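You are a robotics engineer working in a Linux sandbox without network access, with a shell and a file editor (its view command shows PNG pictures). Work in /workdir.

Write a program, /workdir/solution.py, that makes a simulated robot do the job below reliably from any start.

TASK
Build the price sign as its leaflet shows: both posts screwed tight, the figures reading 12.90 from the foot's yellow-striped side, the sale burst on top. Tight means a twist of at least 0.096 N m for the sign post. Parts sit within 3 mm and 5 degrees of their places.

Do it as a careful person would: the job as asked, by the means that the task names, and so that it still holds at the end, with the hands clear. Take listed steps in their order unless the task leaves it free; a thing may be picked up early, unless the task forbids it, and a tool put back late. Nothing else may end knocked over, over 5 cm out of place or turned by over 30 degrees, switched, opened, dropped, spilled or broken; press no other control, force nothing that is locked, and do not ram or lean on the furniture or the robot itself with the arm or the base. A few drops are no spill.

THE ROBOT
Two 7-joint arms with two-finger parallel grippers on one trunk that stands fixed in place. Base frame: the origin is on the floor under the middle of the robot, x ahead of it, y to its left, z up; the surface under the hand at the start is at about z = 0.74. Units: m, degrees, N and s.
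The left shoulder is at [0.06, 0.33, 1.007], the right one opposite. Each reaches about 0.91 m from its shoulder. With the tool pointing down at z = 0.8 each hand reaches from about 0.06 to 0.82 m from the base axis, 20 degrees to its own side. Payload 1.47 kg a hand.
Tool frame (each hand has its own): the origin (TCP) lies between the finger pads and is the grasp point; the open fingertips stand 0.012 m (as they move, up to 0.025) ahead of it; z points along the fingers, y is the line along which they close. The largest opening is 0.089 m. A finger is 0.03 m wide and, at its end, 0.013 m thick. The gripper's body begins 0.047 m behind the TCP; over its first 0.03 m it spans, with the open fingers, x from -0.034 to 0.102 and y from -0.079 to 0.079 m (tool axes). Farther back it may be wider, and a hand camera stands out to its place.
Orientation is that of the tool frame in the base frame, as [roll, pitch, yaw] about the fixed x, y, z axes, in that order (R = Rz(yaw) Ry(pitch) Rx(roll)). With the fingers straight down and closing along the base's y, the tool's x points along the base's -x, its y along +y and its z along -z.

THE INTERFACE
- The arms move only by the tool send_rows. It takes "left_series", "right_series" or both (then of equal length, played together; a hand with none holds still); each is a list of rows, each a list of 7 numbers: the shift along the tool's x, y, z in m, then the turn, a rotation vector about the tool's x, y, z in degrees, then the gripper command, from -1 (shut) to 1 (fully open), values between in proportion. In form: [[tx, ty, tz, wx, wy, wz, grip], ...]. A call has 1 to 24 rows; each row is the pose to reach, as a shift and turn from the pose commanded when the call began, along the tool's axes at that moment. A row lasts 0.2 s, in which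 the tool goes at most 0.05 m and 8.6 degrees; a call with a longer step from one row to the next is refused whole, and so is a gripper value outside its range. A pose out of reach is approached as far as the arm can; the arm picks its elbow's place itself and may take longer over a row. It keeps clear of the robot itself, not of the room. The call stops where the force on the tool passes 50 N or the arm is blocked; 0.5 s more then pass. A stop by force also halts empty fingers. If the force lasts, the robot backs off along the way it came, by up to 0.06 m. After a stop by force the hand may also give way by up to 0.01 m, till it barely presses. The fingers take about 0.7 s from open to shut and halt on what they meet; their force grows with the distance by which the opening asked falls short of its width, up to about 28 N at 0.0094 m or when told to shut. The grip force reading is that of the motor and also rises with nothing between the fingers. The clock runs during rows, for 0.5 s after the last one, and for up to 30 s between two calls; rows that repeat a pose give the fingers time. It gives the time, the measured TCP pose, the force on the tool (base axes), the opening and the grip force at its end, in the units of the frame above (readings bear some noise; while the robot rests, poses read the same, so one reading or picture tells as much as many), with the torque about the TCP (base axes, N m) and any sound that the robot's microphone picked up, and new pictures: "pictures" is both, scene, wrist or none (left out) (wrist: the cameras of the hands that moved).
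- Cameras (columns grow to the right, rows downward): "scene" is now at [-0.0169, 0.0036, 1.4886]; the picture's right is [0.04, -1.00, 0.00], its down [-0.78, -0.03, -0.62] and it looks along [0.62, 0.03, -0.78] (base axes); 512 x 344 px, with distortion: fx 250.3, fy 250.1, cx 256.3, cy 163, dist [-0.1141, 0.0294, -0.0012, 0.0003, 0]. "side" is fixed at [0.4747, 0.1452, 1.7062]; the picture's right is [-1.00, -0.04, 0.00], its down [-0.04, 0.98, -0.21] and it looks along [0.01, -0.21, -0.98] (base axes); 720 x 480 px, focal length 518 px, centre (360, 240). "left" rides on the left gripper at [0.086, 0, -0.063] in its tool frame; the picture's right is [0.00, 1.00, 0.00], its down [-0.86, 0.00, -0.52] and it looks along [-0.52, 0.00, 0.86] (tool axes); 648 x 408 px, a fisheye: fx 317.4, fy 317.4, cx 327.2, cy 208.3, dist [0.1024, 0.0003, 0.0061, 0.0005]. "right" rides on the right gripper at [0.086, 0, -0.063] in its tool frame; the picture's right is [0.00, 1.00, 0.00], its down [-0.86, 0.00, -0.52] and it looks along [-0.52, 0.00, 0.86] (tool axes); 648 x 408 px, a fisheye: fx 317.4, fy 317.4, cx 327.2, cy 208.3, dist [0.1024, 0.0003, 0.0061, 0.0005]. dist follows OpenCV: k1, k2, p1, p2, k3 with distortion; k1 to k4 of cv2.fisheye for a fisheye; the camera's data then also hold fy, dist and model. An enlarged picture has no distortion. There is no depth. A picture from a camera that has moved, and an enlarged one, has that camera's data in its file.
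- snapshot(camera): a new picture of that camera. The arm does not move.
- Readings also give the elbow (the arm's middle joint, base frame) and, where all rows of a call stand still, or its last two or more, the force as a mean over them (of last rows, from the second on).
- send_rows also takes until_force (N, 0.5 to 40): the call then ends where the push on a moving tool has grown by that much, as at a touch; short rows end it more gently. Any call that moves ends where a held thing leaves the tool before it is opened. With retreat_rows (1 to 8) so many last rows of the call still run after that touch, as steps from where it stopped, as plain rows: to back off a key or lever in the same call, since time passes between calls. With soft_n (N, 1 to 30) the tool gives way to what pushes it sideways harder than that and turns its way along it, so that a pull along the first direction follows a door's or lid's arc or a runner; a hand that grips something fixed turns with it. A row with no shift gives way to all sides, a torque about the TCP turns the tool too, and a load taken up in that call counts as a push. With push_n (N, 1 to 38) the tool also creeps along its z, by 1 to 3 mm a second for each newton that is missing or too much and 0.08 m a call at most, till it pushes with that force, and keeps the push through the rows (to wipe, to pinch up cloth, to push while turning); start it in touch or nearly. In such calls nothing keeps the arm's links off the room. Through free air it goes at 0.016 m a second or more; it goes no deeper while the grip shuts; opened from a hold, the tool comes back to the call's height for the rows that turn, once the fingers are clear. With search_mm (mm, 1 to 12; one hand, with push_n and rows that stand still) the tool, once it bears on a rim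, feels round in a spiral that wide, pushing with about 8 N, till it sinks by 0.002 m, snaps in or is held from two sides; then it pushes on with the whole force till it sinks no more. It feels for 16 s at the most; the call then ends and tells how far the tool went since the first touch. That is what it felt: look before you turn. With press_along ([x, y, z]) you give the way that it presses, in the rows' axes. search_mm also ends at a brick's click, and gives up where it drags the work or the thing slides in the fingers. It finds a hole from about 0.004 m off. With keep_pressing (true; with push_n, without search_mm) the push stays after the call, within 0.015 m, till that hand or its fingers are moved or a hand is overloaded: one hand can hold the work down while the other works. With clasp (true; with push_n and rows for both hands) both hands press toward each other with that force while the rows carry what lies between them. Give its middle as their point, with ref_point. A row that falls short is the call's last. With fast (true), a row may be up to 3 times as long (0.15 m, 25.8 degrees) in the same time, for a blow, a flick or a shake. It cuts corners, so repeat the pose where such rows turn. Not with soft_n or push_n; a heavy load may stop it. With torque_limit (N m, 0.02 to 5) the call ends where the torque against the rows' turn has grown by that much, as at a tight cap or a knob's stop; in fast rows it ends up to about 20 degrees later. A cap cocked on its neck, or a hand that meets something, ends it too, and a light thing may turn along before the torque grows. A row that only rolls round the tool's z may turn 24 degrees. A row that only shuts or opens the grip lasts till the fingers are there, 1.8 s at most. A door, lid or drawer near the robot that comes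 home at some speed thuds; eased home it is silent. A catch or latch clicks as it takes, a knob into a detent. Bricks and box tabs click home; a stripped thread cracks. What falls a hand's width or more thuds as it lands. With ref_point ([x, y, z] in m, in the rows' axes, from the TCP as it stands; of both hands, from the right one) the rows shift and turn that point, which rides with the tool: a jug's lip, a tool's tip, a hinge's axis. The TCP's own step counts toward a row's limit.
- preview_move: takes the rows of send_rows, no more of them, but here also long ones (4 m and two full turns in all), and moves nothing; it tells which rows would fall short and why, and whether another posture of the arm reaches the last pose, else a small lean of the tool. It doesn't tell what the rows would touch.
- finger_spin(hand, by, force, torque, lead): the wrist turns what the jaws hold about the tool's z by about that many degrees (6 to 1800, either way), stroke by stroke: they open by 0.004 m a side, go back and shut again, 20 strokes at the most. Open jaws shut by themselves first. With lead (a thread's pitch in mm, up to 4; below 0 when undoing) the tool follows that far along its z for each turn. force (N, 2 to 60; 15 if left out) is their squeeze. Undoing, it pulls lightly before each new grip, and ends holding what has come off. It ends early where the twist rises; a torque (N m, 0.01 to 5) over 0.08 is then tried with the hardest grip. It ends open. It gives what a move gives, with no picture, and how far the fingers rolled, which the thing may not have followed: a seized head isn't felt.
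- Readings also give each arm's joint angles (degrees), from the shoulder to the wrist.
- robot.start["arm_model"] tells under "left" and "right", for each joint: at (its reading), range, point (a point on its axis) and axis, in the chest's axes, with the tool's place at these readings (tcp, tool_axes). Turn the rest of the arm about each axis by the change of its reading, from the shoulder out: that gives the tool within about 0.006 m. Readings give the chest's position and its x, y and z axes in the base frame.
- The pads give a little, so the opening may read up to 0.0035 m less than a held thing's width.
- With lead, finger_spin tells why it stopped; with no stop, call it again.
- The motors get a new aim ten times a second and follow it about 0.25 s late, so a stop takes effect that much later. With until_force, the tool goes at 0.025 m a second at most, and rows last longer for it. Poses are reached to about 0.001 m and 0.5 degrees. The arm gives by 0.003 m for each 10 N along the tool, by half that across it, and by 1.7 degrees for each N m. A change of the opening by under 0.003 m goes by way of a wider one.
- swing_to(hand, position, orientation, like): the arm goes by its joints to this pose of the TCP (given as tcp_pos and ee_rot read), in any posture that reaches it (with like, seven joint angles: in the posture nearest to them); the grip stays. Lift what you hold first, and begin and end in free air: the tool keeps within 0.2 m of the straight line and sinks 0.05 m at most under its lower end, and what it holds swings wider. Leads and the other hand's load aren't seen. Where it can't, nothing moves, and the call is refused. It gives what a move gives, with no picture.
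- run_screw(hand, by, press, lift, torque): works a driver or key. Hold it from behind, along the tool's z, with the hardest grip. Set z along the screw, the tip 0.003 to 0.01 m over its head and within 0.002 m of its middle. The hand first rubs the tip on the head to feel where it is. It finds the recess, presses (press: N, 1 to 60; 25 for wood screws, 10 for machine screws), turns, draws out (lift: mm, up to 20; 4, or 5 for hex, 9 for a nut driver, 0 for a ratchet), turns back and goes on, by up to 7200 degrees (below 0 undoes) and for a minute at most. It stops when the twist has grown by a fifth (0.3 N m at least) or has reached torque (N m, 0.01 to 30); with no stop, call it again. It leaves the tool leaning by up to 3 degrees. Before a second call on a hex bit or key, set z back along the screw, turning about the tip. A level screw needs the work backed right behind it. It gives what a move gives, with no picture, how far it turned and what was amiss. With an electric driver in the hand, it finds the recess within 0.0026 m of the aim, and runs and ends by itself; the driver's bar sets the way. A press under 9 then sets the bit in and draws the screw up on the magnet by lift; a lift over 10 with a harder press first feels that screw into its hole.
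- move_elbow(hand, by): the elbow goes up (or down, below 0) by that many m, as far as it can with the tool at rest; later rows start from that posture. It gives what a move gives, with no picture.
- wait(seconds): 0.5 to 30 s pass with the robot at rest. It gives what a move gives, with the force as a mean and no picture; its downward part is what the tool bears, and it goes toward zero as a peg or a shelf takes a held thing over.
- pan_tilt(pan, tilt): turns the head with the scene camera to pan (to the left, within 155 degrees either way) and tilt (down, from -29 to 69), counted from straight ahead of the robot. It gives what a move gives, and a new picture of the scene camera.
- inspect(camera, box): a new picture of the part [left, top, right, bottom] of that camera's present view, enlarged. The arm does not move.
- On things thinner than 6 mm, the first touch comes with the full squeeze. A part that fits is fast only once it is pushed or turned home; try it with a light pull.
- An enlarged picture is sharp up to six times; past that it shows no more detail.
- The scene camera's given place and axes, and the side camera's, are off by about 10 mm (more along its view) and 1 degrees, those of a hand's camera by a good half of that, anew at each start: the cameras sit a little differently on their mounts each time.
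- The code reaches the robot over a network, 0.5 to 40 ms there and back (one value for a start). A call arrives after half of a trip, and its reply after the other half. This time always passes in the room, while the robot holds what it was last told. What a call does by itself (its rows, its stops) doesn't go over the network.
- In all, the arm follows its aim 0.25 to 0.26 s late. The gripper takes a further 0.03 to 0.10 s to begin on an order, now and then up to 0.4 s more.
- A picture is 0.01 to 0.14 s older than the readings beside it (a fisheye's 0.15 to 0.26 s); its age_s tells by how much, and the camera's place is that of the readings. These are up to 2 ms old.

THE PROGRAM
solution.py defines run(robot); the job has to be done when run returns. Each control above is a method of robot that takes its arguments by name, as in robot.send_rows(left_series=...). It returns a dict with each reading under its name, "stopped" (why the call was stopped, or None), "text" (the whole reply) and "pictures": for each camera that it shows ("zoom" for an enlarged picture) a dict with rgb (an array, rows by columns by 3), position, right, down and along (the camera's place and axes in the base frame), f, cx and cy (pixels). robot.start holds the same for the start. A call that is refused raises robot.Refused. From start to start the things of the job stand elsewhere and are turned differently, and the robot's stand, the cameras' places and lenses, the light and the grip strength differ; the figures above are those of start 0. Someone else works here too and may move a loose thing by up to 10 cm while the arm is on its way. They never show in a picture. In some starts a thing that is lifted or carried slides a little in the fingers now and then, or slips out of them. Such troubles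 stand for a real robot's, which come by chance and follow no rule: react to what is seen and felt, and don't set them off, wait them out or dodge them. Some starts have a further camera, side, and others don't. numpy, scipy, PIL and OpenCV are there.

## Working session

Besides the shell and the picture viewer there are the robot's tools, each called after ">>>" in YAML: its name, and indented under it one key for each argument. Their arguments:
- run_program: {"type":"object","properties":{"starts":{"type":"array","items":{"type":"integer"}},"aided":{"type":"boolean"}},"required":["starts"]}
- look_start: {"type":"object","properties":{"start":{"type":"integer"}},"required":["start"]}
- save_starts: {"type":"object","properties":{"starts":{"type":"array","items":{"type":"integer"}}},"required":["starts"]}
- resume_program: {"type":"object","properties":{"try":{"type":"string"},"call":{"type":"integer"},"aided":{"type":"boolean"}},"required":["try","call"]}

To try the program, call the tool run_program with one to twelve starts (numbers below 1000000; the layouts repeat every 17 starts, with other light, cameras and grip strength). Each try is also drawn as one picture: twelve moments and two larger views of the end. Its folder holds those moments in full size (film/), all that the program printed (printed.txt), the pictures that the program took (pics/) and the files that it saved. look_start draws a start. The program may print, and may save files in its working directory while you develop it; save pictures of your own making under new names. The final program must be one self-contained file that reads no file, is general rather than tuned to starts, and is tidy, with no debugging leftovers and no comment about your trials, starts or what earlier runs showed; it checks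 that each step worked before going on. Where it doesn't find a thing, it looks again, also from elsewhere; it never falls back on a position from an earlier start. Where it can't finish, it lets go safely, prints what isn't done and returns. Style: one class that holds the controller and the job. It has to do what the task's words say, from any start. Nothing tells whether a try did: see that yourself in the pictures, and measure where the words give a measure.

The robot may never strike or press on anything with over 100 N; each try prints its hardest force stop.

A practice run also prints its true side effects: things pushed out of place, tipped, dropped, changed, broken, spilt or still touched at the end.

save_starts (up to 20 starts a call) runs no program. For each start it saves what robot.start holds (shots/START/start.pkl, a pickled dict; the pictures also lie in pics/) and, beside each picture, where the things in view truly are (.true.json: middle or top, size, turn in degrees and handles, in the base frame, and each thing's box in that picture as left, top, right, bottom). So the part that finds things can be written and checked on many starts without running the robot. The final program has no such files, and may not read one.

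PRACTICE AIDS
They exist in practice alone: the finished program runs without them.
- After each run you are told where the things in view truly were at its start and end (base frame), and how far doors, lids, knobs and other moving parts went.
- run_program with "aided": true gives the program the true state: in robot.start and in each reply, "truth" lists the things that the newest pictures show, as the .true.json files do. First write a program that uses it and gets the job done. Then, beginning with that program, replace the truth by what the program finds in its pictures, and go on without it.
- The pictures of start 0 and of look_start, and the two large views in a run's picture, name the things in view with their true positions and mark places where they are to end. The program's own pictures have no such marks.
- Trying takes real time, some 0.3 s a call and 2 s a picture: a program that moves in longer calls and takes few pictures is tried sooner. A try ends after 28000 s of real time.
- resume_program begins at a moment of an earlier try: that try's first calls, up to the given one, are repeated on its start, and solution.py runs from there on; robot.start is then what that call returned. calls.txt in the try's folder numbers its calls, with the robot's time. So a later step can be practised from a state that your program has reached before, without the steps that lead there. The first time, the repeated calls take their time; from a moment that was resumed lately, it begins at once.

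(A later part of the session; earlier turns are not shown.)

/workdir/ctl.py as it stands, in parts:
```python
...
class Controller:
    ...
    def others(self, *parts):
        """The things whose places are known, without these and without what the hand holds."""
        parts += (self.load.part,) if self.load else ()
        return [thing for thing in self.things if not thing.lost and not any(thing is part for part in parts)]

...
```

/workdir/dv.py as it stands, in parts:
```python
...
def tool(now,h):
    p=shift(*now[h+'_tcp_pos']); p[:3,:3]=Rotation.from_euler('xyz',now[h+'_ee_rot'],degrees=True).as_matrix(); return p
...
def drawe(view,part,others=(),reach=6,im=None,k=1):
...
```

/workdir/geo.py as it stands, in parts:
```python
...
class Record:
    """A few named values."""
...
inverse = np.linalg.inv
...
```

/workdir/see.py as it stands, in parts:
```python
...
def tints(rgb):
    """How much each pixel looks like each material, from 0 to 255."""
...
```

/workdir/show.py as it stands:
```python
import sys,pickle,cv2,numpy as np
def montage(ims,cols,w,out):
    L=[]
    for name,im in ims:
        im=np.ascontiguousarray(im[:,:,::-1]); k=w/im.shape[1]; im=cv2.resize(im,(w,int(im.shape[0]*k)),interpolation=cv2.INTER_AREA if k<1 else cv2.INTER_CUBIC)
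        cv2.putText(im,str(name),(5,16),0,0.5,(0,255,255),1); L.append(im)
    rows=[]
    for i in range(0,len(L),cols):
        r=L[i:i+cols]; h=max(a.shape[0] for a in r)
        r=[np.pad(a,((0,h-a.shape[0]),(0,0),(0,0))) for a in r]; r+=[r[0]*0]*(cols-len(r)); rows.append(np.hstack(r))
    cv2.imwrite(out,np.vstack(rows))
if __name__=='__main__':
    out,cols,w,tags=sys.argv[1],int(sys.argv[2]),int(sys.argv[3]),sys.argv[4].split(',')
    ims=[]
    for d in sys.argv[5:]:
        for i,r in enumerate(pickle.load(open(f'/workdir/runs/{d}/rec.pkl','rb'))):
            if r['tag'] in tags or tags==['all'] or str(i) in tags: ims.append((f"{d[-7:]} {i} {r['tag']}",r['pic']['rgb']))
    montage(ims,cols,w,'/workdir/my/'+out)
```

>>> run_program:
  starts: [0,2,3]
  aided: true

```text
start 0: the program ran to its end; ended at 91 s after 64 calls; force stops 1, the hardest at 55 N; side effects: sg burst is still touched; picture: runs/014_start0/film.png
truly, at the start (base frame, m): sign foot middle [0.521, 0.07, 0.754], turned 167.0 degrees; figure rail middle [0.541, -0.136, 0.759], turned -46.0 degrees; figure one tile middle [0.412, -0.078, 0.776], turned -45.0 degrees; figure two tile middle [0.554, -0.22, 0.776], turned -45.0 degrees; figure nine tile middle [0.365, -0.03, 0.776], turned -45.0 degrees; figure zero tile middle [0.46, -0.125, 0.776], turned -45.0 degrees; sale burst middle [0.714, -0.099, 0.812], turned -45.0 degrees; sign post middle [0.401, 0.139, 0.789], turned -45.0 degrees; sign post middle [0.457, 0.196, 0.789], turned -45.0 degrees; figure seven tile middle [0.507, -0.172, 0.776], turned -45.0 degrees; figure five tile middle [0.318, 0.017, 0.776], turned -45.0 degrees; price sign leaflet middle [0.727, 0.207, 0.873], turned -47.0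 degrees
truly, at the end (base frame, m): sign foot middle [0.521, 0.07, 0.754], turned 167.0 degrees; figure rail middle [0.541, -0.136, 0.759], turned -46.0 degrees; figure one tile middle [0.412, -0.078, 0.776], turned -45.0 degrees; figure two tile middle [0.554, -0.22, 0.776], turned -45.0 degrees; figure nine tile middle [0.365, -0.03, 0.776], turned -45.0 degrees; figure zero tile middle [0.46, -0.125, 0.776], turned -45.0 degrees; sale burst middle [0.706, -0.101, 0.813], turned -45.0 degrees; sign post middle [0.401, 0.139, 0.789], turned -45.0 degrees; sign post middle [0.457, 0.196, 0.789], turned -45.0 degrees; figure seven tile middle [0.507, -0.172, 0.776], turned -45.0 degrees; price sign leaflet middle [0.727, 0.207, 0.873], turned -47.0 degrees; pink tray left inner wall middle [0.765, -0.316, 0.741], turned to 0.0 degrees (shut 90.0, open 0.0); pink tray left back ear middle [0.859, -0.293, 0.741], turned to 0.0 degrees (shut 90.0, open 0.0); pink tray left wall top middle [0.783, -0.334, 0.741], turned to 0.0 degrees (shut 90.0, open 0.0); swab box middle [0.945, -0.243, 0.758], turned 49.0 degrees; pink tray left outer wall middle [0.801, -0.353, 0.741], turned to 0.0 degrees (shut 90.0, open 0.0)
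truly, parts that move: pink tray left inner wall turns from 90 (shut) to 0 (open) degrees: 0 at the start, 0 to 0 on the way, 0 at the end; pink tray left wall top turns from 90 (shut) to 0 (open) degrees: 0 at the start, 0 to 0 on the way, 0 at the end; pink tray left front ear turns from 90 (shut) to 0 (open) degrees: 0 at the start, 0 to 0 on the way, 0 at the end; pink tray left outer wall turns from 90 (shut) to 0 (open) degrees: 0 at the start, 0 to 0 on the way, 0 at the end; pink tray left back ear turns from 90 (shut) to 0 (open) degrees: 0 at the start, 0 to 0 on the way, 0 at the end
EXC Mishap('the left hand did not get there')

start 2: the program ran to its end; ended at 504 s after 269 calls; force stops 0; side effects: none; picture: runs/014_start2/film.png
truly, at the start (base frame, m): sign foot middle [0.615, 0.15, 0.754], turned -38.0 degrees; figure rail middle [0.471, 0.038, 0.759], turned -49.0 degrees; figure one tile middle [0.412, -0.007, 0.776], turned -45.0 degrees; figure two tile middle [0.554, -0.149, 0.776], turned -45.0 degrees; figure nine tile middle [0.365, 0.04, 0.776], turned -45.0 degrees; figure zero tile middle [0.46, -0.054, 0.776], turned -45.0 degrees; sale burst middle [0.714, -0.029, 0.812], turned -45.0 degrees; sign post middle [0.401, 0.21, 0.789], turned -45.0 degrees; sign post middle [0.458, 0.267, 0.789], turned -45.0 degrees; figure seven tile middle [0.507, -0.102, 0.776], turned -45.0 degrees; figure five tile middle [0.318, 0.088, 0.776], turned -45.0 degrees; price sign leaflet middle [0.765, 0.26, 0.873], turned -43.0 degrees; pink tray left inner wall middle [0.765, -0.246, 0.741], turned to 0.0 degrees (shut 90.0, open 0.0)
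truly, at the end (base frame, m): sign foot middle [0.614, 0.15, 0.754], turned -38.0 degrees; figure rail middle [0.646, 0.099, 0.776], turned -46.0 degrees; figure one tile middle [0.412, -0.007, 0.776], turned -45.0 degrees; figure two tile middle [0.554, -0.149, 0.776], turned -45.0 degrees; figure nine tile middle [0.365, 0.04, 0.776], turned -45.0 degrees; figure zero tile middle [0.46, -0.054, 0.776], turned -45.0 degrees; sale burst middle [0.709, -0.032, 0.812], turned -45.0 degrees; sign post middle [0.567, 0.187, 0.799], turned 91.0 degrees; sign post middle [0.662, 0.113, 0.799], turned -58.0 degrees; price sign leaflet middle [0.765, 0.26, 0.873], turned -43.0 degrees; figure seven tile middle [0.507, -0.102, 0.776], turned -45.0 degrees; figure five tile middle [0.318, 0.088, 0.776], turned -45.0 degrees; pink tray left inner wall middle [0.765, -0.246, 0.741], turned to 0.0 degrees (shut 90.0, open 0.0)
truly, parts that move: pink tray left inner wall turns from 90 (shut) to 0 (open) degrees: 0 at the start, 0 to 0 on the way, 0 at the end; pink tray left wall top turns from 90 (shut) to 0 (open) degrees: 0 at the start, 0 to 0 on the way, 0 at the end; pink tray left front ear turns from 90 (shut) to 0 (open) degrees: 0 at the start, 0 to 0 on the way, 0 at the end; pink tray left outer wall turns from 90 (shut) to 0 (open) degrees: 0 at the start, 0 to 0 on the way, 0 at the end; pink tray left back ear turns from 90 (shut) to 0 (open) degrees: 0 at the start, 0 to 0 on the way, 0 at the end
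EXC Unfinished('the rail cannot be brought to its place')

start 3: the program ran to its end; ended at 125 s after 79 calls; force stops 1, the hardest at 63 N; side effects: sg burst is still touched; picture: runs/014_start3/film.png
truly, at the start (base frame, m): sign foot middle [0.606, 0.095, 0.754], turned -64.0 degrees; figure rail middle [0.635, -0.127, 0.759], turned 125.0 degrees; figure one tile middle [0.448, -0.042, 0.776], turned -45.0 degrees; figure two tile middle [0.59, -0.184, 0.776], turned -45.0 degrees; figure nine tile middle [0.4, 0.005, 0.776], turned -45.0 degrees; figure zero tile middle [0.495, -0.09, 0.776], turned -45.0 degrees; sale burst middle [0.749, -0.064, 0.812], turned -45.0 degrees; sign post middle [0.436, 0.175, 0.789], turned -45.0 degrees; sign post middle [0.493, 0.231, 0.789], turned -45.0 degrees; figure seven tile middle [0.542, -0.137, 0.776], turned -45.0 degrees; figure five tile middle [0.353, 0.052, 0.776], turned -45.0 degrees; pink tray left inner wall middle [0.8, -0.281, 0.741], turned to 0.0 degrees (shut 90.0, open 0.0)
truly, at the end (base frame, m): sign foot middle [0.606, 0.095, 0.754], turned -64.0 degrees; figure rail middle [0.635, -0.127, 0.759], turned 125.0 degrees; figure one tile middle [0.448, -0.042, 0.776], turned -45.0 degrees; figure two tile middle [0.59, -0.184, 0.776], turned -45.0 degrees; figure nine tile middle [0.4, 0.005, 0.776], turned -45.0 degrees; figure zero tile middle [0.495, -0.09, 0.776], turned -45.0 degrees; sale burst middle [0.742, -0.07, 0.813], turned -46.0 degrees; sign post middle [0.436, 0.175, 0.789], turned -45.0 degrees; sign post middle [0.493, 0.231, 0.789], turned -45.0 degrees; figure seven tile middle [0.542, -0.137, 0.776], turned -45.0 degrees; pink tray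 left inner wall middle [0.8, -0.281, 0.741], turned to 0.0 degrees (shut 90.0, open 0.0); pink tray left wall top middle [0.818, -0.299, 0.741], turned to 0.0 degrees (shut 90.0, open 0.0); pink tray left back ear middle [0.894, -0.258, 0.741], turned to 0.0 degrees (shut 90.0, open 0.0); price sign leaflet middle [0.761, 0.265, 0.873], turned -45.0 degrees; pink tray left outer wall middle [0.836, -0.317, 0.741], turned to 0.0 degrees (shut 90.0, open 0.0); swab box middle [0.981, -0.207, 0.758], turned 49.0 degrees
truly, parts that move: pink tray left inner wall turns from 90 (shut) to 0 (open) degrees: 0 at the start, 0 to 0 on the way, 0 at the end; pink tray left wall top turns from 90 (shut) to 0 (open) degrees: 0 at the start, 0 to 0 on the way, 0 at the end; pink tray left front ear turns from 90 (shut) to 0 (open) degrees: 0 at the start, 0 to 0 on the way, 0 at the end; pink tray left outer wall turns from 90 (shut) to 0 (open) degrees: 0 at the start, 0 to 0 on the way, 0 at the end; pink tray left back ear turns from 90 (shut) to 0 (open) degrees: 0 at the start, 0 to 0 on the way, 0 at the end
EXC Mishap('the right hand did not get there')
```

```bash
cd /workdir && for s in 0 2 3; do echo == $s; cut -c1-250 runs/014_start$s/log.txt; done
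```

```text
== 0
6 c6 [2] spot leaflet [674.8 149.6 740. ] yaw -43.7 z[0.0, -0.45, 0.89] 
6 c6 [2] spot row of tiles [448.4 -96.  740. ] yaw -46.1 z[0.0, 0.0, 1.0] 
6 c6 [2] spot foot [534.   79.2 740. ] yaw 168.5 z[0.0, 0.0, 1.0] | err [-10.9 -11.6   0.5] 1.5 tilt 0 z[0.74, 0.769] <<<<<
6 c6 [3] spot rail [ 549.2 -129.6  740. ] yaw 132.0 z[0.0, 0.0, 1.0] | err [ -0.7 -10.4   0.5] -2.0 tilt 0 z[0.74, 0.779] <<<<<
6 c6 [3] spot burst in its stand [728.4 -88.  740. ] yaw 135.0 z[0.0, 0.0, 1.0] 
6 c6 [3] spot pair of posts [434. 176. 740.] yaw 45.0 z[0.0, 0.0, 1.0] 
35 c27 [6] cal 1 right 7 [ 1.  -4.3 -0.9] [-0.22, 0.09, 0.01] [np.float64(0.98), np.float64(0.88), np.float64(0.9)] | err [ 0.2 -0.9  0.5] 0.4 tilt 0 z[0.74, 0.769] | err [0.2 0.2 0.5] -0.5 tilt 0 z[0.74, 0.779]
66 c50 [9] cal 2 left 7 [ 3.8 -3.2 -9.2] [0.41, -0.16, -0.67] [np.float64(0.98), np.float64(0.75), np.float64(0.8)] | err [ 0.3 -0.9  0.5] 0.6 tilt 0 z[0.74, 0.769] | err [-0.2 -0.2  0.5] -0.3 tilt 0 z[0.74, 0.779]
66 c50 [10] spot leaflet [658.  142.4 740. ] yaw -46.3 z[-0.0, -0.45, 0.89] 
66 c50 [11] spot burst in its stand [714. -96. 740.] yaw 135.0 z[0.0, 0.0, 1.0] 
66 c50 [11] spot pair of posts [430. 168. 740.] yaw 45.0 z[0.0, 0.0, 1.0] 
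78 c59 [12] exam 3 pair of posts l True 3 share 0.65 [429.3 167.8 740. ] yaw -134.8 z[0.0, 0.0, 1.0] 
83 c63 [12]   ! swing_to ['stops so far: 1, the hardest at 55 N', 'stopped (left hand): the force on the tool passed its limit at 55 N (the readings are from after the stop); the commanded pose is now the measured one']
89 c64 [12]   ! send_rows ['stops so far: 1, the hardest at 55 N']
91 c64 [13] EXC Traceback (most recent call last):
  File "/workdir/devjob.py", line 94, in go
    try: f()
         ~^^
  File "/workdir/job.py", line 309, in build
    self.survey()
    ~~~~~~~~~~~^^
  File "/workdir/eye.py", line 149, in survey
    self.locate(found)
    ~~~~~~~~~~~^^^^^^^
  File "/workdir/eye.py", line 238, in locate
    if not thing.lost and self.examine(thing):
                          ~~~~~~~~~~~~^^^^^^^
  File "/workdir/devjob.py", line 68, in examine
    r,n=s.traced('exam',t,lambda:super(Dev,s).examine(t))
        ~~~~~~~~^^^^^^^^^^^^^^^^^^^^^^^^^^^^^^^^^^^^^^^^^
  File "/workdir/devjob.py", line 53, in traced
    s.lastviews=[]; before=(thing.pose,thing.lost,s.load and s.load.grasp); r=f(); after=(thing.pose,thing.lost,s.load and s.load.grasp)
                                                                              ~^^
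  File "/workdir/devjob.py", line 68, in <lambda>
    r,n=s.traced('exam',t,lambda:super(Dev,s).examine(t))
                                 ~~~~~~~~~~~~~~~~~~~~^^^
  File "/workdir/eye.py", line 207, in examine
    views = self.views_of(thing, 2)
  File "/workdir/eye.py", line 56, in views_of
    self.travel(poses[index])
    ~~~~~~~~~~~^^^^^^^^^^^^^^
  File "/workdir/ctl.py", line 114, in travel
    raise Mishap(f"the {self.hand} hand did not get there")
geo.Mishap: the left hand did not get there

91 c64 [13] END []
== 2
6 c6 [2] spot leaflet [676.4 183.2 740. ] yaw -41.2 z[0.0, -0.45, 0.89] 
6 c6 [2] spot row of tiles [423.6 -32.  740. ] yaw -46.1 z[0.0, 0.0, 1.0] 
6 c6 [2] spot foot [593.2 146.4 740. ] yaw -35.5 z[0.0, 0.0, 1.0] | err [-15.7 -15.6   0.5] 2.5 tilt 0 z[0.74, 0.769] <<<<<
6 c6 [3] spot rail [455.6  34.4 740. ] yaw 132.0 z[0.0, 0.0, 1.0] | err [ 7.6 13.9  0.5] 1.0 tilt 0 z[0.74, 0.779] <<<<<
6 c6 [3] spot burst in its stand [687.6 -25.6 740. ] yaw 135.0 z[0.0, 0.0, 1.0] 
6 c6 [3] spot pair of posts [414.  230.4 740. ] yaw 45.0 z[0.0, 0.0, 1.0] 
36 c27 [6] cal 1 right 7 [-2.7 -0.1 -3.4] [0.79, -0.39, 0.33] [np.float64(0.98), np.float64(0.9), np.float64(0.96)] | err [-0.3 -0.2  0.5] -0.1 tilt 0 z[0.74, 0.769] | err [0.5 0.  0.5] -0.5 tilt 0 z[0.74, 0.779]
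68 c50 [9] cal 2 left 7 [-1.4  0.8  6.4] [-0.08, 0.01, 0.32] [np.float64(0.99), np.float64(0.91), np.float64(0.86)] | err [-0.3 -0.4  0.5] 0.0 tilt 0 z[0.74, 0.769] | err [ 0.5 -0.1  0.5] -0.4 tilt 0 z[0.74, 0.779]
68 c50 [10] spot leaflet [702.8 188.8 740. ] yaw -41.2 z[-0.0, -0.45, 0.89] 
68 c50 [10] spot burst in its stand [711.6 -25.6 740. ] yaw 135.0 z[0.0, 0.0, 1.0] 
68 c50 [11] spot pair of posts [430. 236. 740.] yaw 45.0 z[0.0, 0.0, 1.0] 
83 c59 [12] exam 3 pair of posts l True 3 share 0.66 [429.2 238.3 740. ] yaw 45.2 z[-0.0, -0.0, 1.0] 
98 c68 [14] exam 4 burst in its stand l False 3 share 0.06 [711.6 -25.6 740. ] yaw 135.0 z[0.0, 0.0, 1.0] 
118 c81 [17] exam 5 burst in its stand l False 3 share 0.07 [710. -36. 740.] yaw 135.0 z[0.0, 0.0, 1.0] 
134 c90 [19] exam 6 burst in its stand l False 3 share 0.01 [492.4 120.8 740. ] yaw 142.5 z[0.0, 0.0, 1.0] 
146 c99 [21] exam 7 burst in its stand l False 3 share 0.00 [537.2  89.6 740. ] yaw 135.0 z[0.0, 0.0, 1.0] 
159 c112 [23] exam 8 burst in its stand l False 3 share 0.00 [488.4 113.2 740. ] yaw 142.5 z[0.0, 0.0, 1.0] 
168 c121 [26] exam 9 burst in its stand l False 3 share 0.00 [486.  114.8 740. ] yaw 142.5 z[0.0, 0.0, 1.0] 
178 c130 [27] exam 10 burst in its stand l False 3 share 0.00 [495.6 113.2 740. ] yaw 135.0 z[0.0, 0.0, 1.0] 
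191 c139 [29] exam 11 burst in its stand l True 3 share 0.56 [720.  -28.1 740. ] yaw 134.1 z[0.0, 0.0, 1.0] 
197 c144 [38] rack {'0': (3, np.float64(0.92)), '1': (2, np.float64(0.93)), '2': (5, np.float64(0.85)), '5': (0, np.float64(0.86)), '7': (4, np.float64(0.94)), '9': (1, np.float64(0.9))} head [-1.6 -2.9 -8.6] [0.8 0.  0.1]
213 c150 [40] exam 12 post l True 2 share 0.94 [400.9 210.3 748. ] yaw 45.2 z[-0.0, -0.0, 1.0] | err [0.1 0.3 0.5] 0.0 tilt 0 z[0.748, 0.831]
213 c150 [40] TAKE post left cost 0.0 final firm lean 0
228 c162 [40]   shut 0.0199 [-0.3 -0.7  0.6]
234 c166 [41] conf 13 foot True share 0.86 moved 0.5 0.2 | err [-0.4 -0.9  0.5] 0.2 tilt 0 z[0.74, 0.769]
234 c167 [41] gauge 14 post left False share 0.00 [0. 0. 0.] [ 0. -0.  0.] | err [-0.3 -0.6  0.3] 0.0 tilt 0 z[0.798, 0.882]
242 c174 [41]   touch 18.4 above aim
242 c175 [41]   ! send_rows ['the left tool went since the first touch: [0.0019, -0.0001, -0.0082]', 'stopped in row 2 (left hand): it sank and bears again, or is held from two sides; the commanded pose is now the measured one']
248 c175 [41]   lower post True off [-0.7 -0.7  4. ]
251 c179 [41]   ! finger_spin ['fingers rolled: 1052.0', 'strokes: 8', 'stopped: the twist at the wrist rose to the torque asked for']
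331 c188 [41] exam 15 post l True 2 share 0.84 [567.1 187.  757. ] yaw -37.8 z[-0.0, -0.0, 1.0] | err [ 0.1  0.1 -0.5] 0.0 tilt 0 z[0.757, 0.84]
331 c188 [41] PLACED post
337 c194 [42] exam 16 post l True 2 share 0.73 [457.4 265.9 748. ] yaw 45.2 z[-0.0, -0.0, 1.0] | err [-1.2 -0.4  0.5] 0.0 tilt 0 z[0.748, 0.831]
337 c194 [43] TAKE post left cost -0.0 final firm lean 0
349 c202 [43]   shut 0.02 [-0.1  0.   0.4]
356 c207 [43] conf 17 foot True share 0.95 moved 0.4 0.0 | err [0.3 0.1 0.5] 0.3 tilt 0 z[0.74, 0.769]
356 c208 [43] gauge 18 post left False share 0.04 [0. 0. 0.] [ 0. -0.  0.] | err [-0.5 -0.8 -0.5] 0.0 tilt 0 z[0.799, 0.882]
363 c213 [43]   touch 9.7 above aim
363 c213 [43]   lower post True off [-0.5 -0.3  3.7]
368 c217 [43]   ! finger_spin ['fingers rolled: 1056.0', 'strokes: 8', 'stopped: the twist at the wrist rose to the torque asked for']
449 c226 [44] exam 19 post l True 2 share 0.90 [662.  113.4 757. ] yaw -37.7 z[-0.0, -0.0, 1.0] | err [-0.2  0.4 -0.5] 0.0 tilt 0 z[0.757, 0.84]
449 c226 [44] PLACED post
456 c232 [45] exam 20 rail l True 2 share 0.91 [470.3  38.8 737.3] yaw 130.7 z[-0.0, -0.02, 1.0] | err [ 1.1  0.4 -2.2] -0.3 tilt 0 z[0.74, 0.779]
456 c232 [45] TAKE rail left cost 0.2 final firm lean 0
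460 c236 [45] conf 21 rail True share 0.50 moved 6.6 0.1 | err [75.2  0.2 -2.2] -0.4 tilt 0 z[0.74, 0.779] <<<<<
470 c244 [45]   shut 0.0107 [-0.3 -0.4 -0.5]
472 c246 [45] MISHAP the rail slipped out of the fingers
485 c256 [46] exam 22 foot l True 2 share 0.83 [613.5 150.  740. ] yaw -37.6 z[-0.0, -0.0, 1.0] | err [-0.4 -0.3  0.5] 0.4 tilt 0 z[0.74, 0.769]
504 c269 [52] exam 23 rail l True 3 share 0.93 [645.4  99.  756. ] yaw 134.0 z[0.0, 0.0, 1.0] | err [ 0.4  0.4 -0.5] 0.0 tilt 0 z[0.757, 0.796]
504 c269 [54] EXC Traceback (most recent call last):
  File "/workdir/devjob.py", line 94, in go
    try: f()
         ~^^
  File "/workdir/job.py", line 320, in build
    self.advance(part)
    ~~~~~~~~~~~~^^^^^^
  File "/workdir/job.py", line 258, in advance
    raise Unfinished(f"the {part.kind.name} cannot be brought to its place")
geo.Unfinished: the rail cannot be brought to its place

504 c269 [54] END ['rail', 'tile1', 'tile2', 'tile9', 'tile0', 'burst']
== 3
6 c6 [2] spot leaflet [704.4 207.2 740. ] yaw -41.2 z[0.0, -0.45, 0.89] 
6 c6 [2] spot row of tiles [475.6 -60.  740. ] yaw -46.1 z[0.0, 0.0, 1.0] 
6 c6 [2] spot foot [608.4 105.6 740. ] yaw -66.7 z[0.0, 0.0, 1.0] | err [-8.8  6.4  0.5] -2.7 tilt 0 z[0.74, 0.769] <<<<<
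6 c6 [3] spot rail [ 640.4 -118.4  740. ] yaw -56.4 z[0.0, 0.0, 1.0] | err [-4.2  9.3  0.5] -1.4 tilt 0 z[0.74, 0.779] <<<<<
6 c6 [3] spot burst in its stand [761.2 -53.6 740. ] yaw 135.0 z[0.0, 0.0, 1.0] 
6 c6 [3] spot pair of posts [464.4 214.4 740. ] yaw 45.0 z[0.0, 0.0, 1.0] 
39 c27 [6] cal 1 right 7 [-5.1  2.  -1.2] [0.1, 0.1, 0.24] [np.float64(0.97), np.float64(0.93), np.float64(0.96)] | err [ 0.  -0.2  0.5] -0.2 tilt 0 z[0.74, 0.769] | err [0.4 0.7 0.5] 0.3 tilt 0 z[0.74, 0.779]
78 c50 [9] cal 2 left 7 [ -1.1  -0.2 -14.2] [-0.3, -0.16, 0.13] [np.float64(0.99), np.float64(0.91), np.float64(0.86)] | err [ 0.3 -0.2  0.5] -0.4 tilt 0 z[0.74, 0.769] | err [0.4 0.4 0.5] 0.2 tilt 0 z[0.74, 0.779]
78 c50 [10] spot leaflet [698.  197.6 740. ] yaw -43.7 z[0.0, -0.45, 0.89] 
78 c50 [10] spot burst in its stand [754.  -63.2 740. ] yaw 135.0 z[0.0, 0.0, 1.0] 
78 c50 [11] spot pair of posts [464.4 204.  740. ] yaw 45.0 z[0.0, 0.0, 1.0] 
87 c56 [11] exam 3 pair of posts l True 2 share 0.70 [464.5 203.  740. ] yaw 44.9 z[-0.0, -0.0, 1.0] 
109 c70 [13] exam 4 burst in its stand r False 4 share 0.04 [754.  -63.2 740. ] yaw 135.0 z[0.0, 0.0, 1.0] 
122 c78 [14]   ! swing_to ['stops so far: 1, the hardest at 63 N', 'stopped (right hand): the force on the tool passed its limit at 63 N (the readings are from after the stop); the commanded pose is now the measured on']
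125 c79 [14]   ! send_rows ['stops so far: 1, the hardest at 63 N']
125 c79 [14] EXC Traceback (most recent call last):
  File "/workdir/devjob.py", line 94, in go
    try: f()
         ~^^
  File "/workdir/job.py", line 309, in build
    self.survey()
    ~~~~~~~~~~~^^
  File "/workdir/eye.py", line 149, in survey
    self.locate(found)
    ~~~~~~~~~~~^^^^^^^
  File "/workdir/eye.py", line 245, in locate
    if self.examine(thing):
       ~~~~~~~~~~~~^^^^^^^
  File "/workdir/devjob.py", line 68, in examine
    r,n=s.traced('exam',t,lambda:super(Dev,s).examine(t))
        ~~~~~~~~^^^^^^^^^^^^^^^^^^^^^^^^^^^^^^^^^^^^^^^^^
  File "/workdir/devjob.py", line 53, in traced
    s.lastviews=[]; before=(thing.pose,thing.lost,s.load and s.load.grasp); r=f(); after=(thing.pose,thing.lost,s.load and s.load.grasp)
                                                                              ~^^
  File "/workdir/devjob.py", line 68, in <lambda>
    r,n=s.traced('exam',t,lambda:super(Dev,s).examine(t))
                                 ~~~~~~~~~~~~~~~~~~~~^^^
  File "/workdir/eye.py", line 207, in examine
    views = self.views_of(thing, 2)
  File "/workdir/eye.py", line 56, in views_of
    self.travel(poses[index])
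    ~~~~~~~~~~~^^^^^^^^^^^^^^
  File "/workdir/ctl.py", line 114, in travel
    raise Mishap(f"the {self.hand} hand did not get there")
geo.Mishap: the right hand did not get there

125 c79 [14] END []
```

View /workdir/runs/014_start0/film.png

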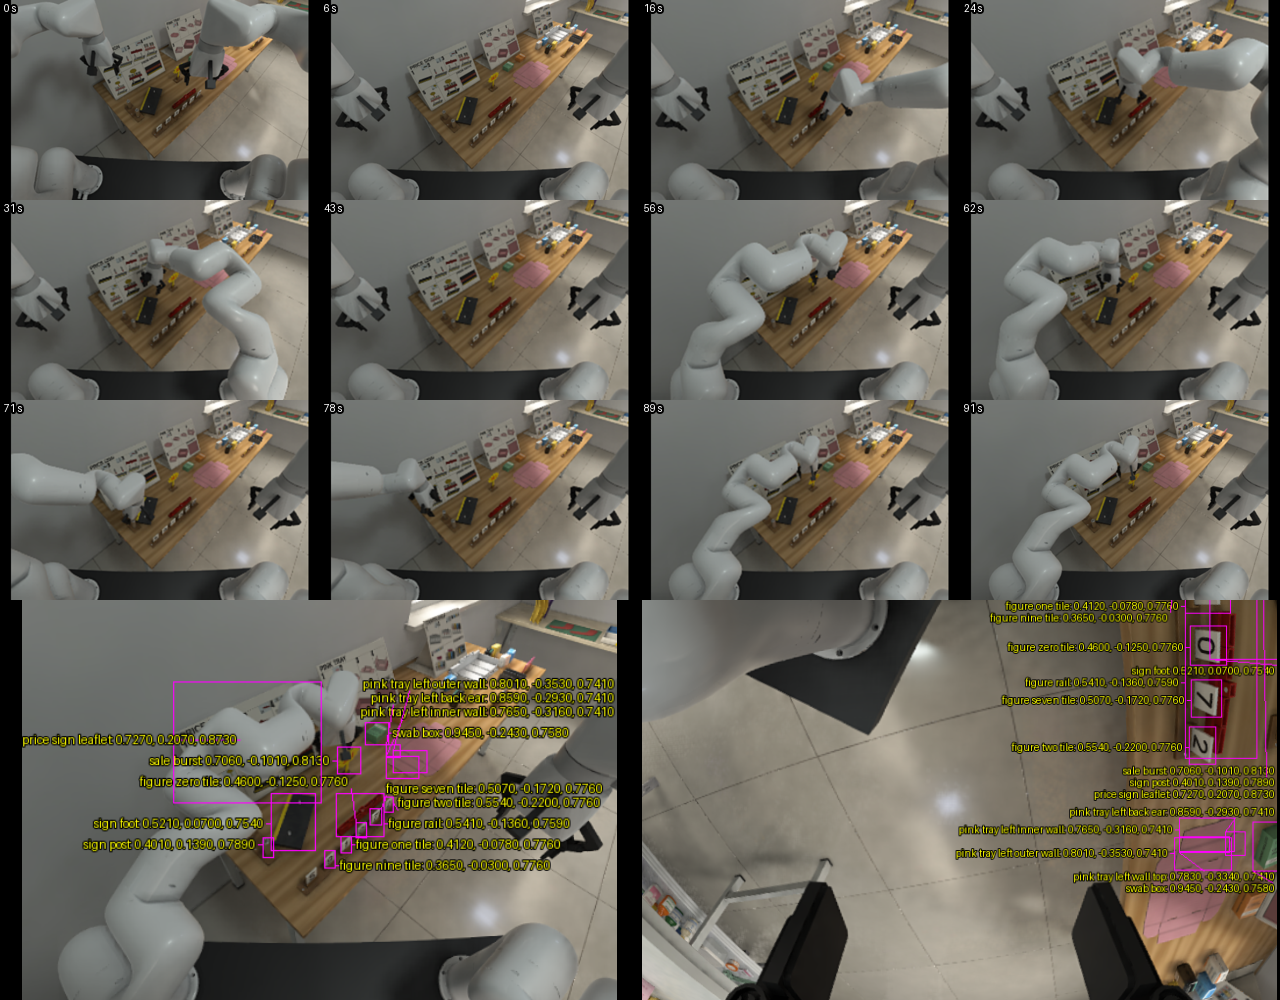

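```bash
cd /workdir && sed -n 228,262p runs/014_start2/calls.txt | cut -c1-220; ls runs/014_start2/pics | tail -20; ls runs/014_start2/snap
```

```text
228 452.1 s send_rows
229 452.1 s inspect
230 455.0 s swing_to
231 455.7 s send_rows
232 455.7 s inspect
233 457.5 s send_rows
234 459.3 s swing_to
235 460.0 s send_rows
236 460.0 s inspect
237 461.5 s send_rows
238 462.4 s send_rows
239 463.4 s send_rows
240 465.5 s send_rows
241 466.4 s send_rows
242 467.3 s send_rows
243 468.2 s send_rows
244 469.5 s send_rows
245 471.2 s send_rows
246 472.5 s swing_to
247 473.6 s send_rows
248 475.6 s send_rows
249 476.6 s swing_to
250 477.3 s send_rows
251 478.6 s send_rows
252 478.6 s inspect
253 482.7 s swing_to
254 483.4 s send_rows
255 484.7 s send_rows
256 484.7 s inspect
257 490.3 s swing_to
258 491.0 s send_rows
259 492.0 s pan_tilt
260 492.0 s inspect
261 495.3 s swing_to
262 496.0 s send_rows
258_zoom.json
258_zoom.png
261_zoom.json
261_zoom.png
266_zoom.json
266_zoom.png
282_zoom.json
282_zoom.png
287_zoom.json
287_zoom.png
290_scene.json
290_scene.png
291_zoom.json
291_zoom.png
294_zoom.json
294_zoom.png
297_zoom.json
297_zoom.png
300_zoom.json
300_zoom.png
001_cal_foot.pkl
002_cal_foot.pkl
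003_exam_pairofposts.pkl
004_exam_burstinitsstand.pkl
005_exam_burstinitsstand.pkl
006_exam_burstinitsstand.pkl
007_exam_burstinitsstand.pkl
008_exam_burstinitsstand.pkl
009_exam_burstinitsstand.pkl
010_exam_burstinitsstand.pkl
011_exam_burstinitsstand.pkl
012_exam_post.pkl
013_conf_foot.pkl
014_gauge_post.pkl
015_exam_post.pkl
016_exam_post.pkl
017_conf_foot.pkl
018_gauge_post.pkl
019_exam_post.pkl
020_exam_rail.pkl
021_conf_rail.pkl
022_exam_foot.pkl
023_exam_rail.pkl
```

View /workdir/runs/014_start2/film.png

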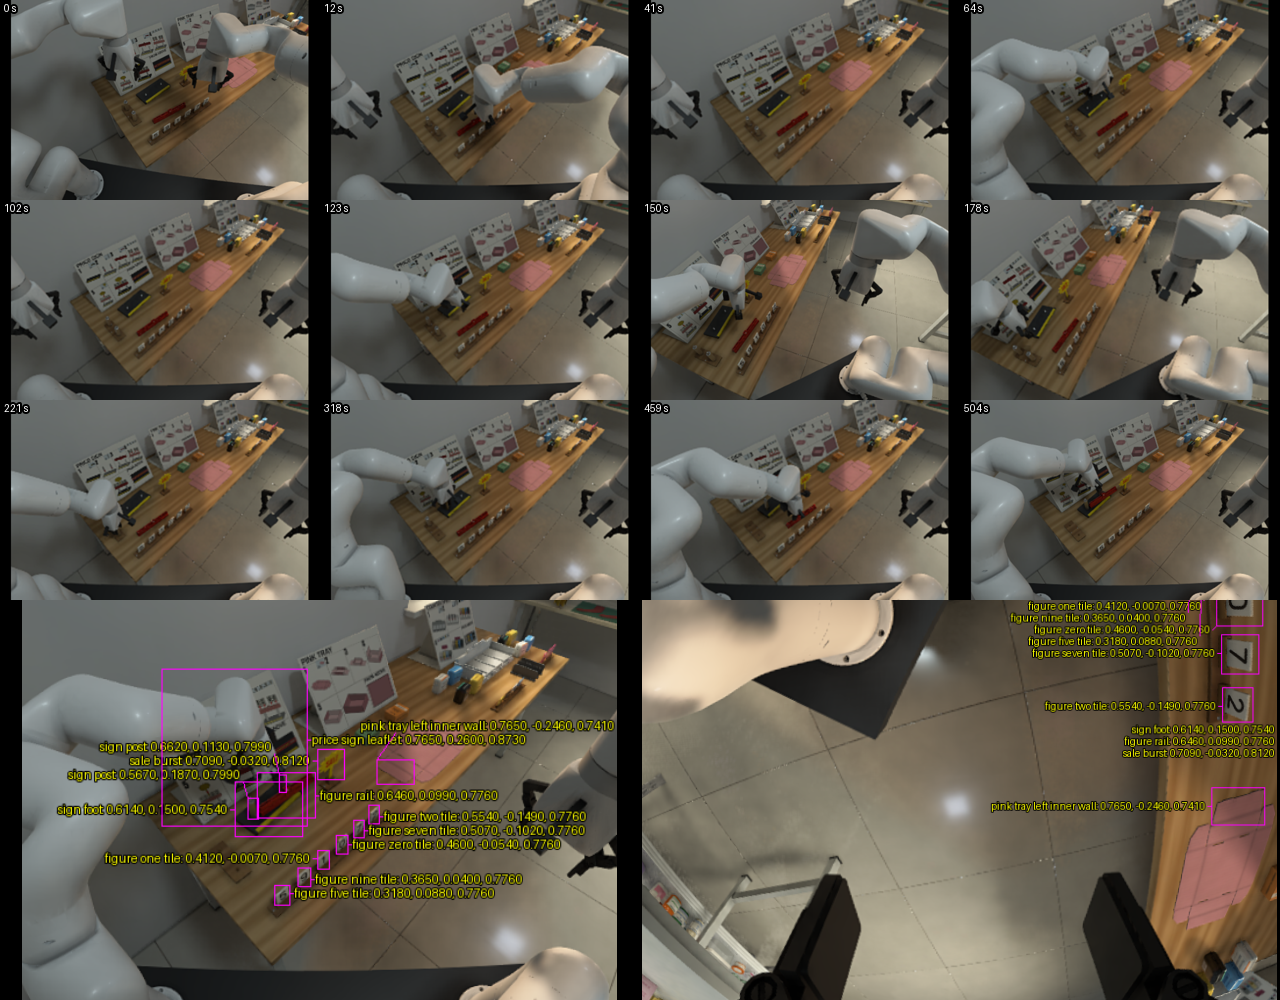

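```bash
cd /workdir && cat > rp.py <<'EOF'
"""replay of saved vision inputs"""
import sys; sys.path.insert(0,'/workdir')
from devjob import *
import geo,glob
from show import montage
from dv import drawe
KINDS={v.name:v for v in vars(geo).values() if isinstance(v,Record) and hasattr(v,'solids')}
def path(run,start,n): return glob.glob(f'/workdir/runs/{run:03d}_start{start}/snap/{n:03d}_*')[0]
def load(f,cls=None):
    d=pickle.load(open(f,'rb')); j=object.__new__(cls or Job); j.__dict__.update(d['state'])
    for t in j.things+[d['thing']]: t.kind=KINDS[t.kind.name]
    vs=[]
    for v in d['views']:
        rgb=cv2.imdecode(v.jpg,1); vs.append(Record(rgb=rgb,tints=tints(rgb),free=cv2.imdecode(v.free,0),camera=v.camera,f=v.f,centre=v.centre))
    j.fresh=d['state'].get('fresh')
    return j,d['thing'],vs
def pic(v,t,others=(),reach=3):
    im=v.rgb.copy(); im[v.free==0]=im[v.free==0]*0.6+(0,0,70)
    return drawe(v,t,others,reach,im,1.3)
if __name__=='__main__':
    out,cols,w=sys.argv[1],int(sys.argv[2]),int(sys.argv[3]); ims=[]
    for a in sys.argv[4:]:
        r,s,ns=a.split(':')
        for n in ns.split(','):
            f=path(int(r),int(s),int(n)); j,t,vs=load(f)
            if 'gauge' in f: t=Record(kind=t.kind,pose=j.tool()@inverse(j.load.grasp))
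            ims+=[(f'{s}:{n}',pic(v,t,j.others(t))) for v in vs]
    montage(ims,cols,w,'/workdir/my/'+out)
EOF
python rp.py a.png 4 400 14:2:3,4,12,13,14,20,21
```

```text
(no output)
```

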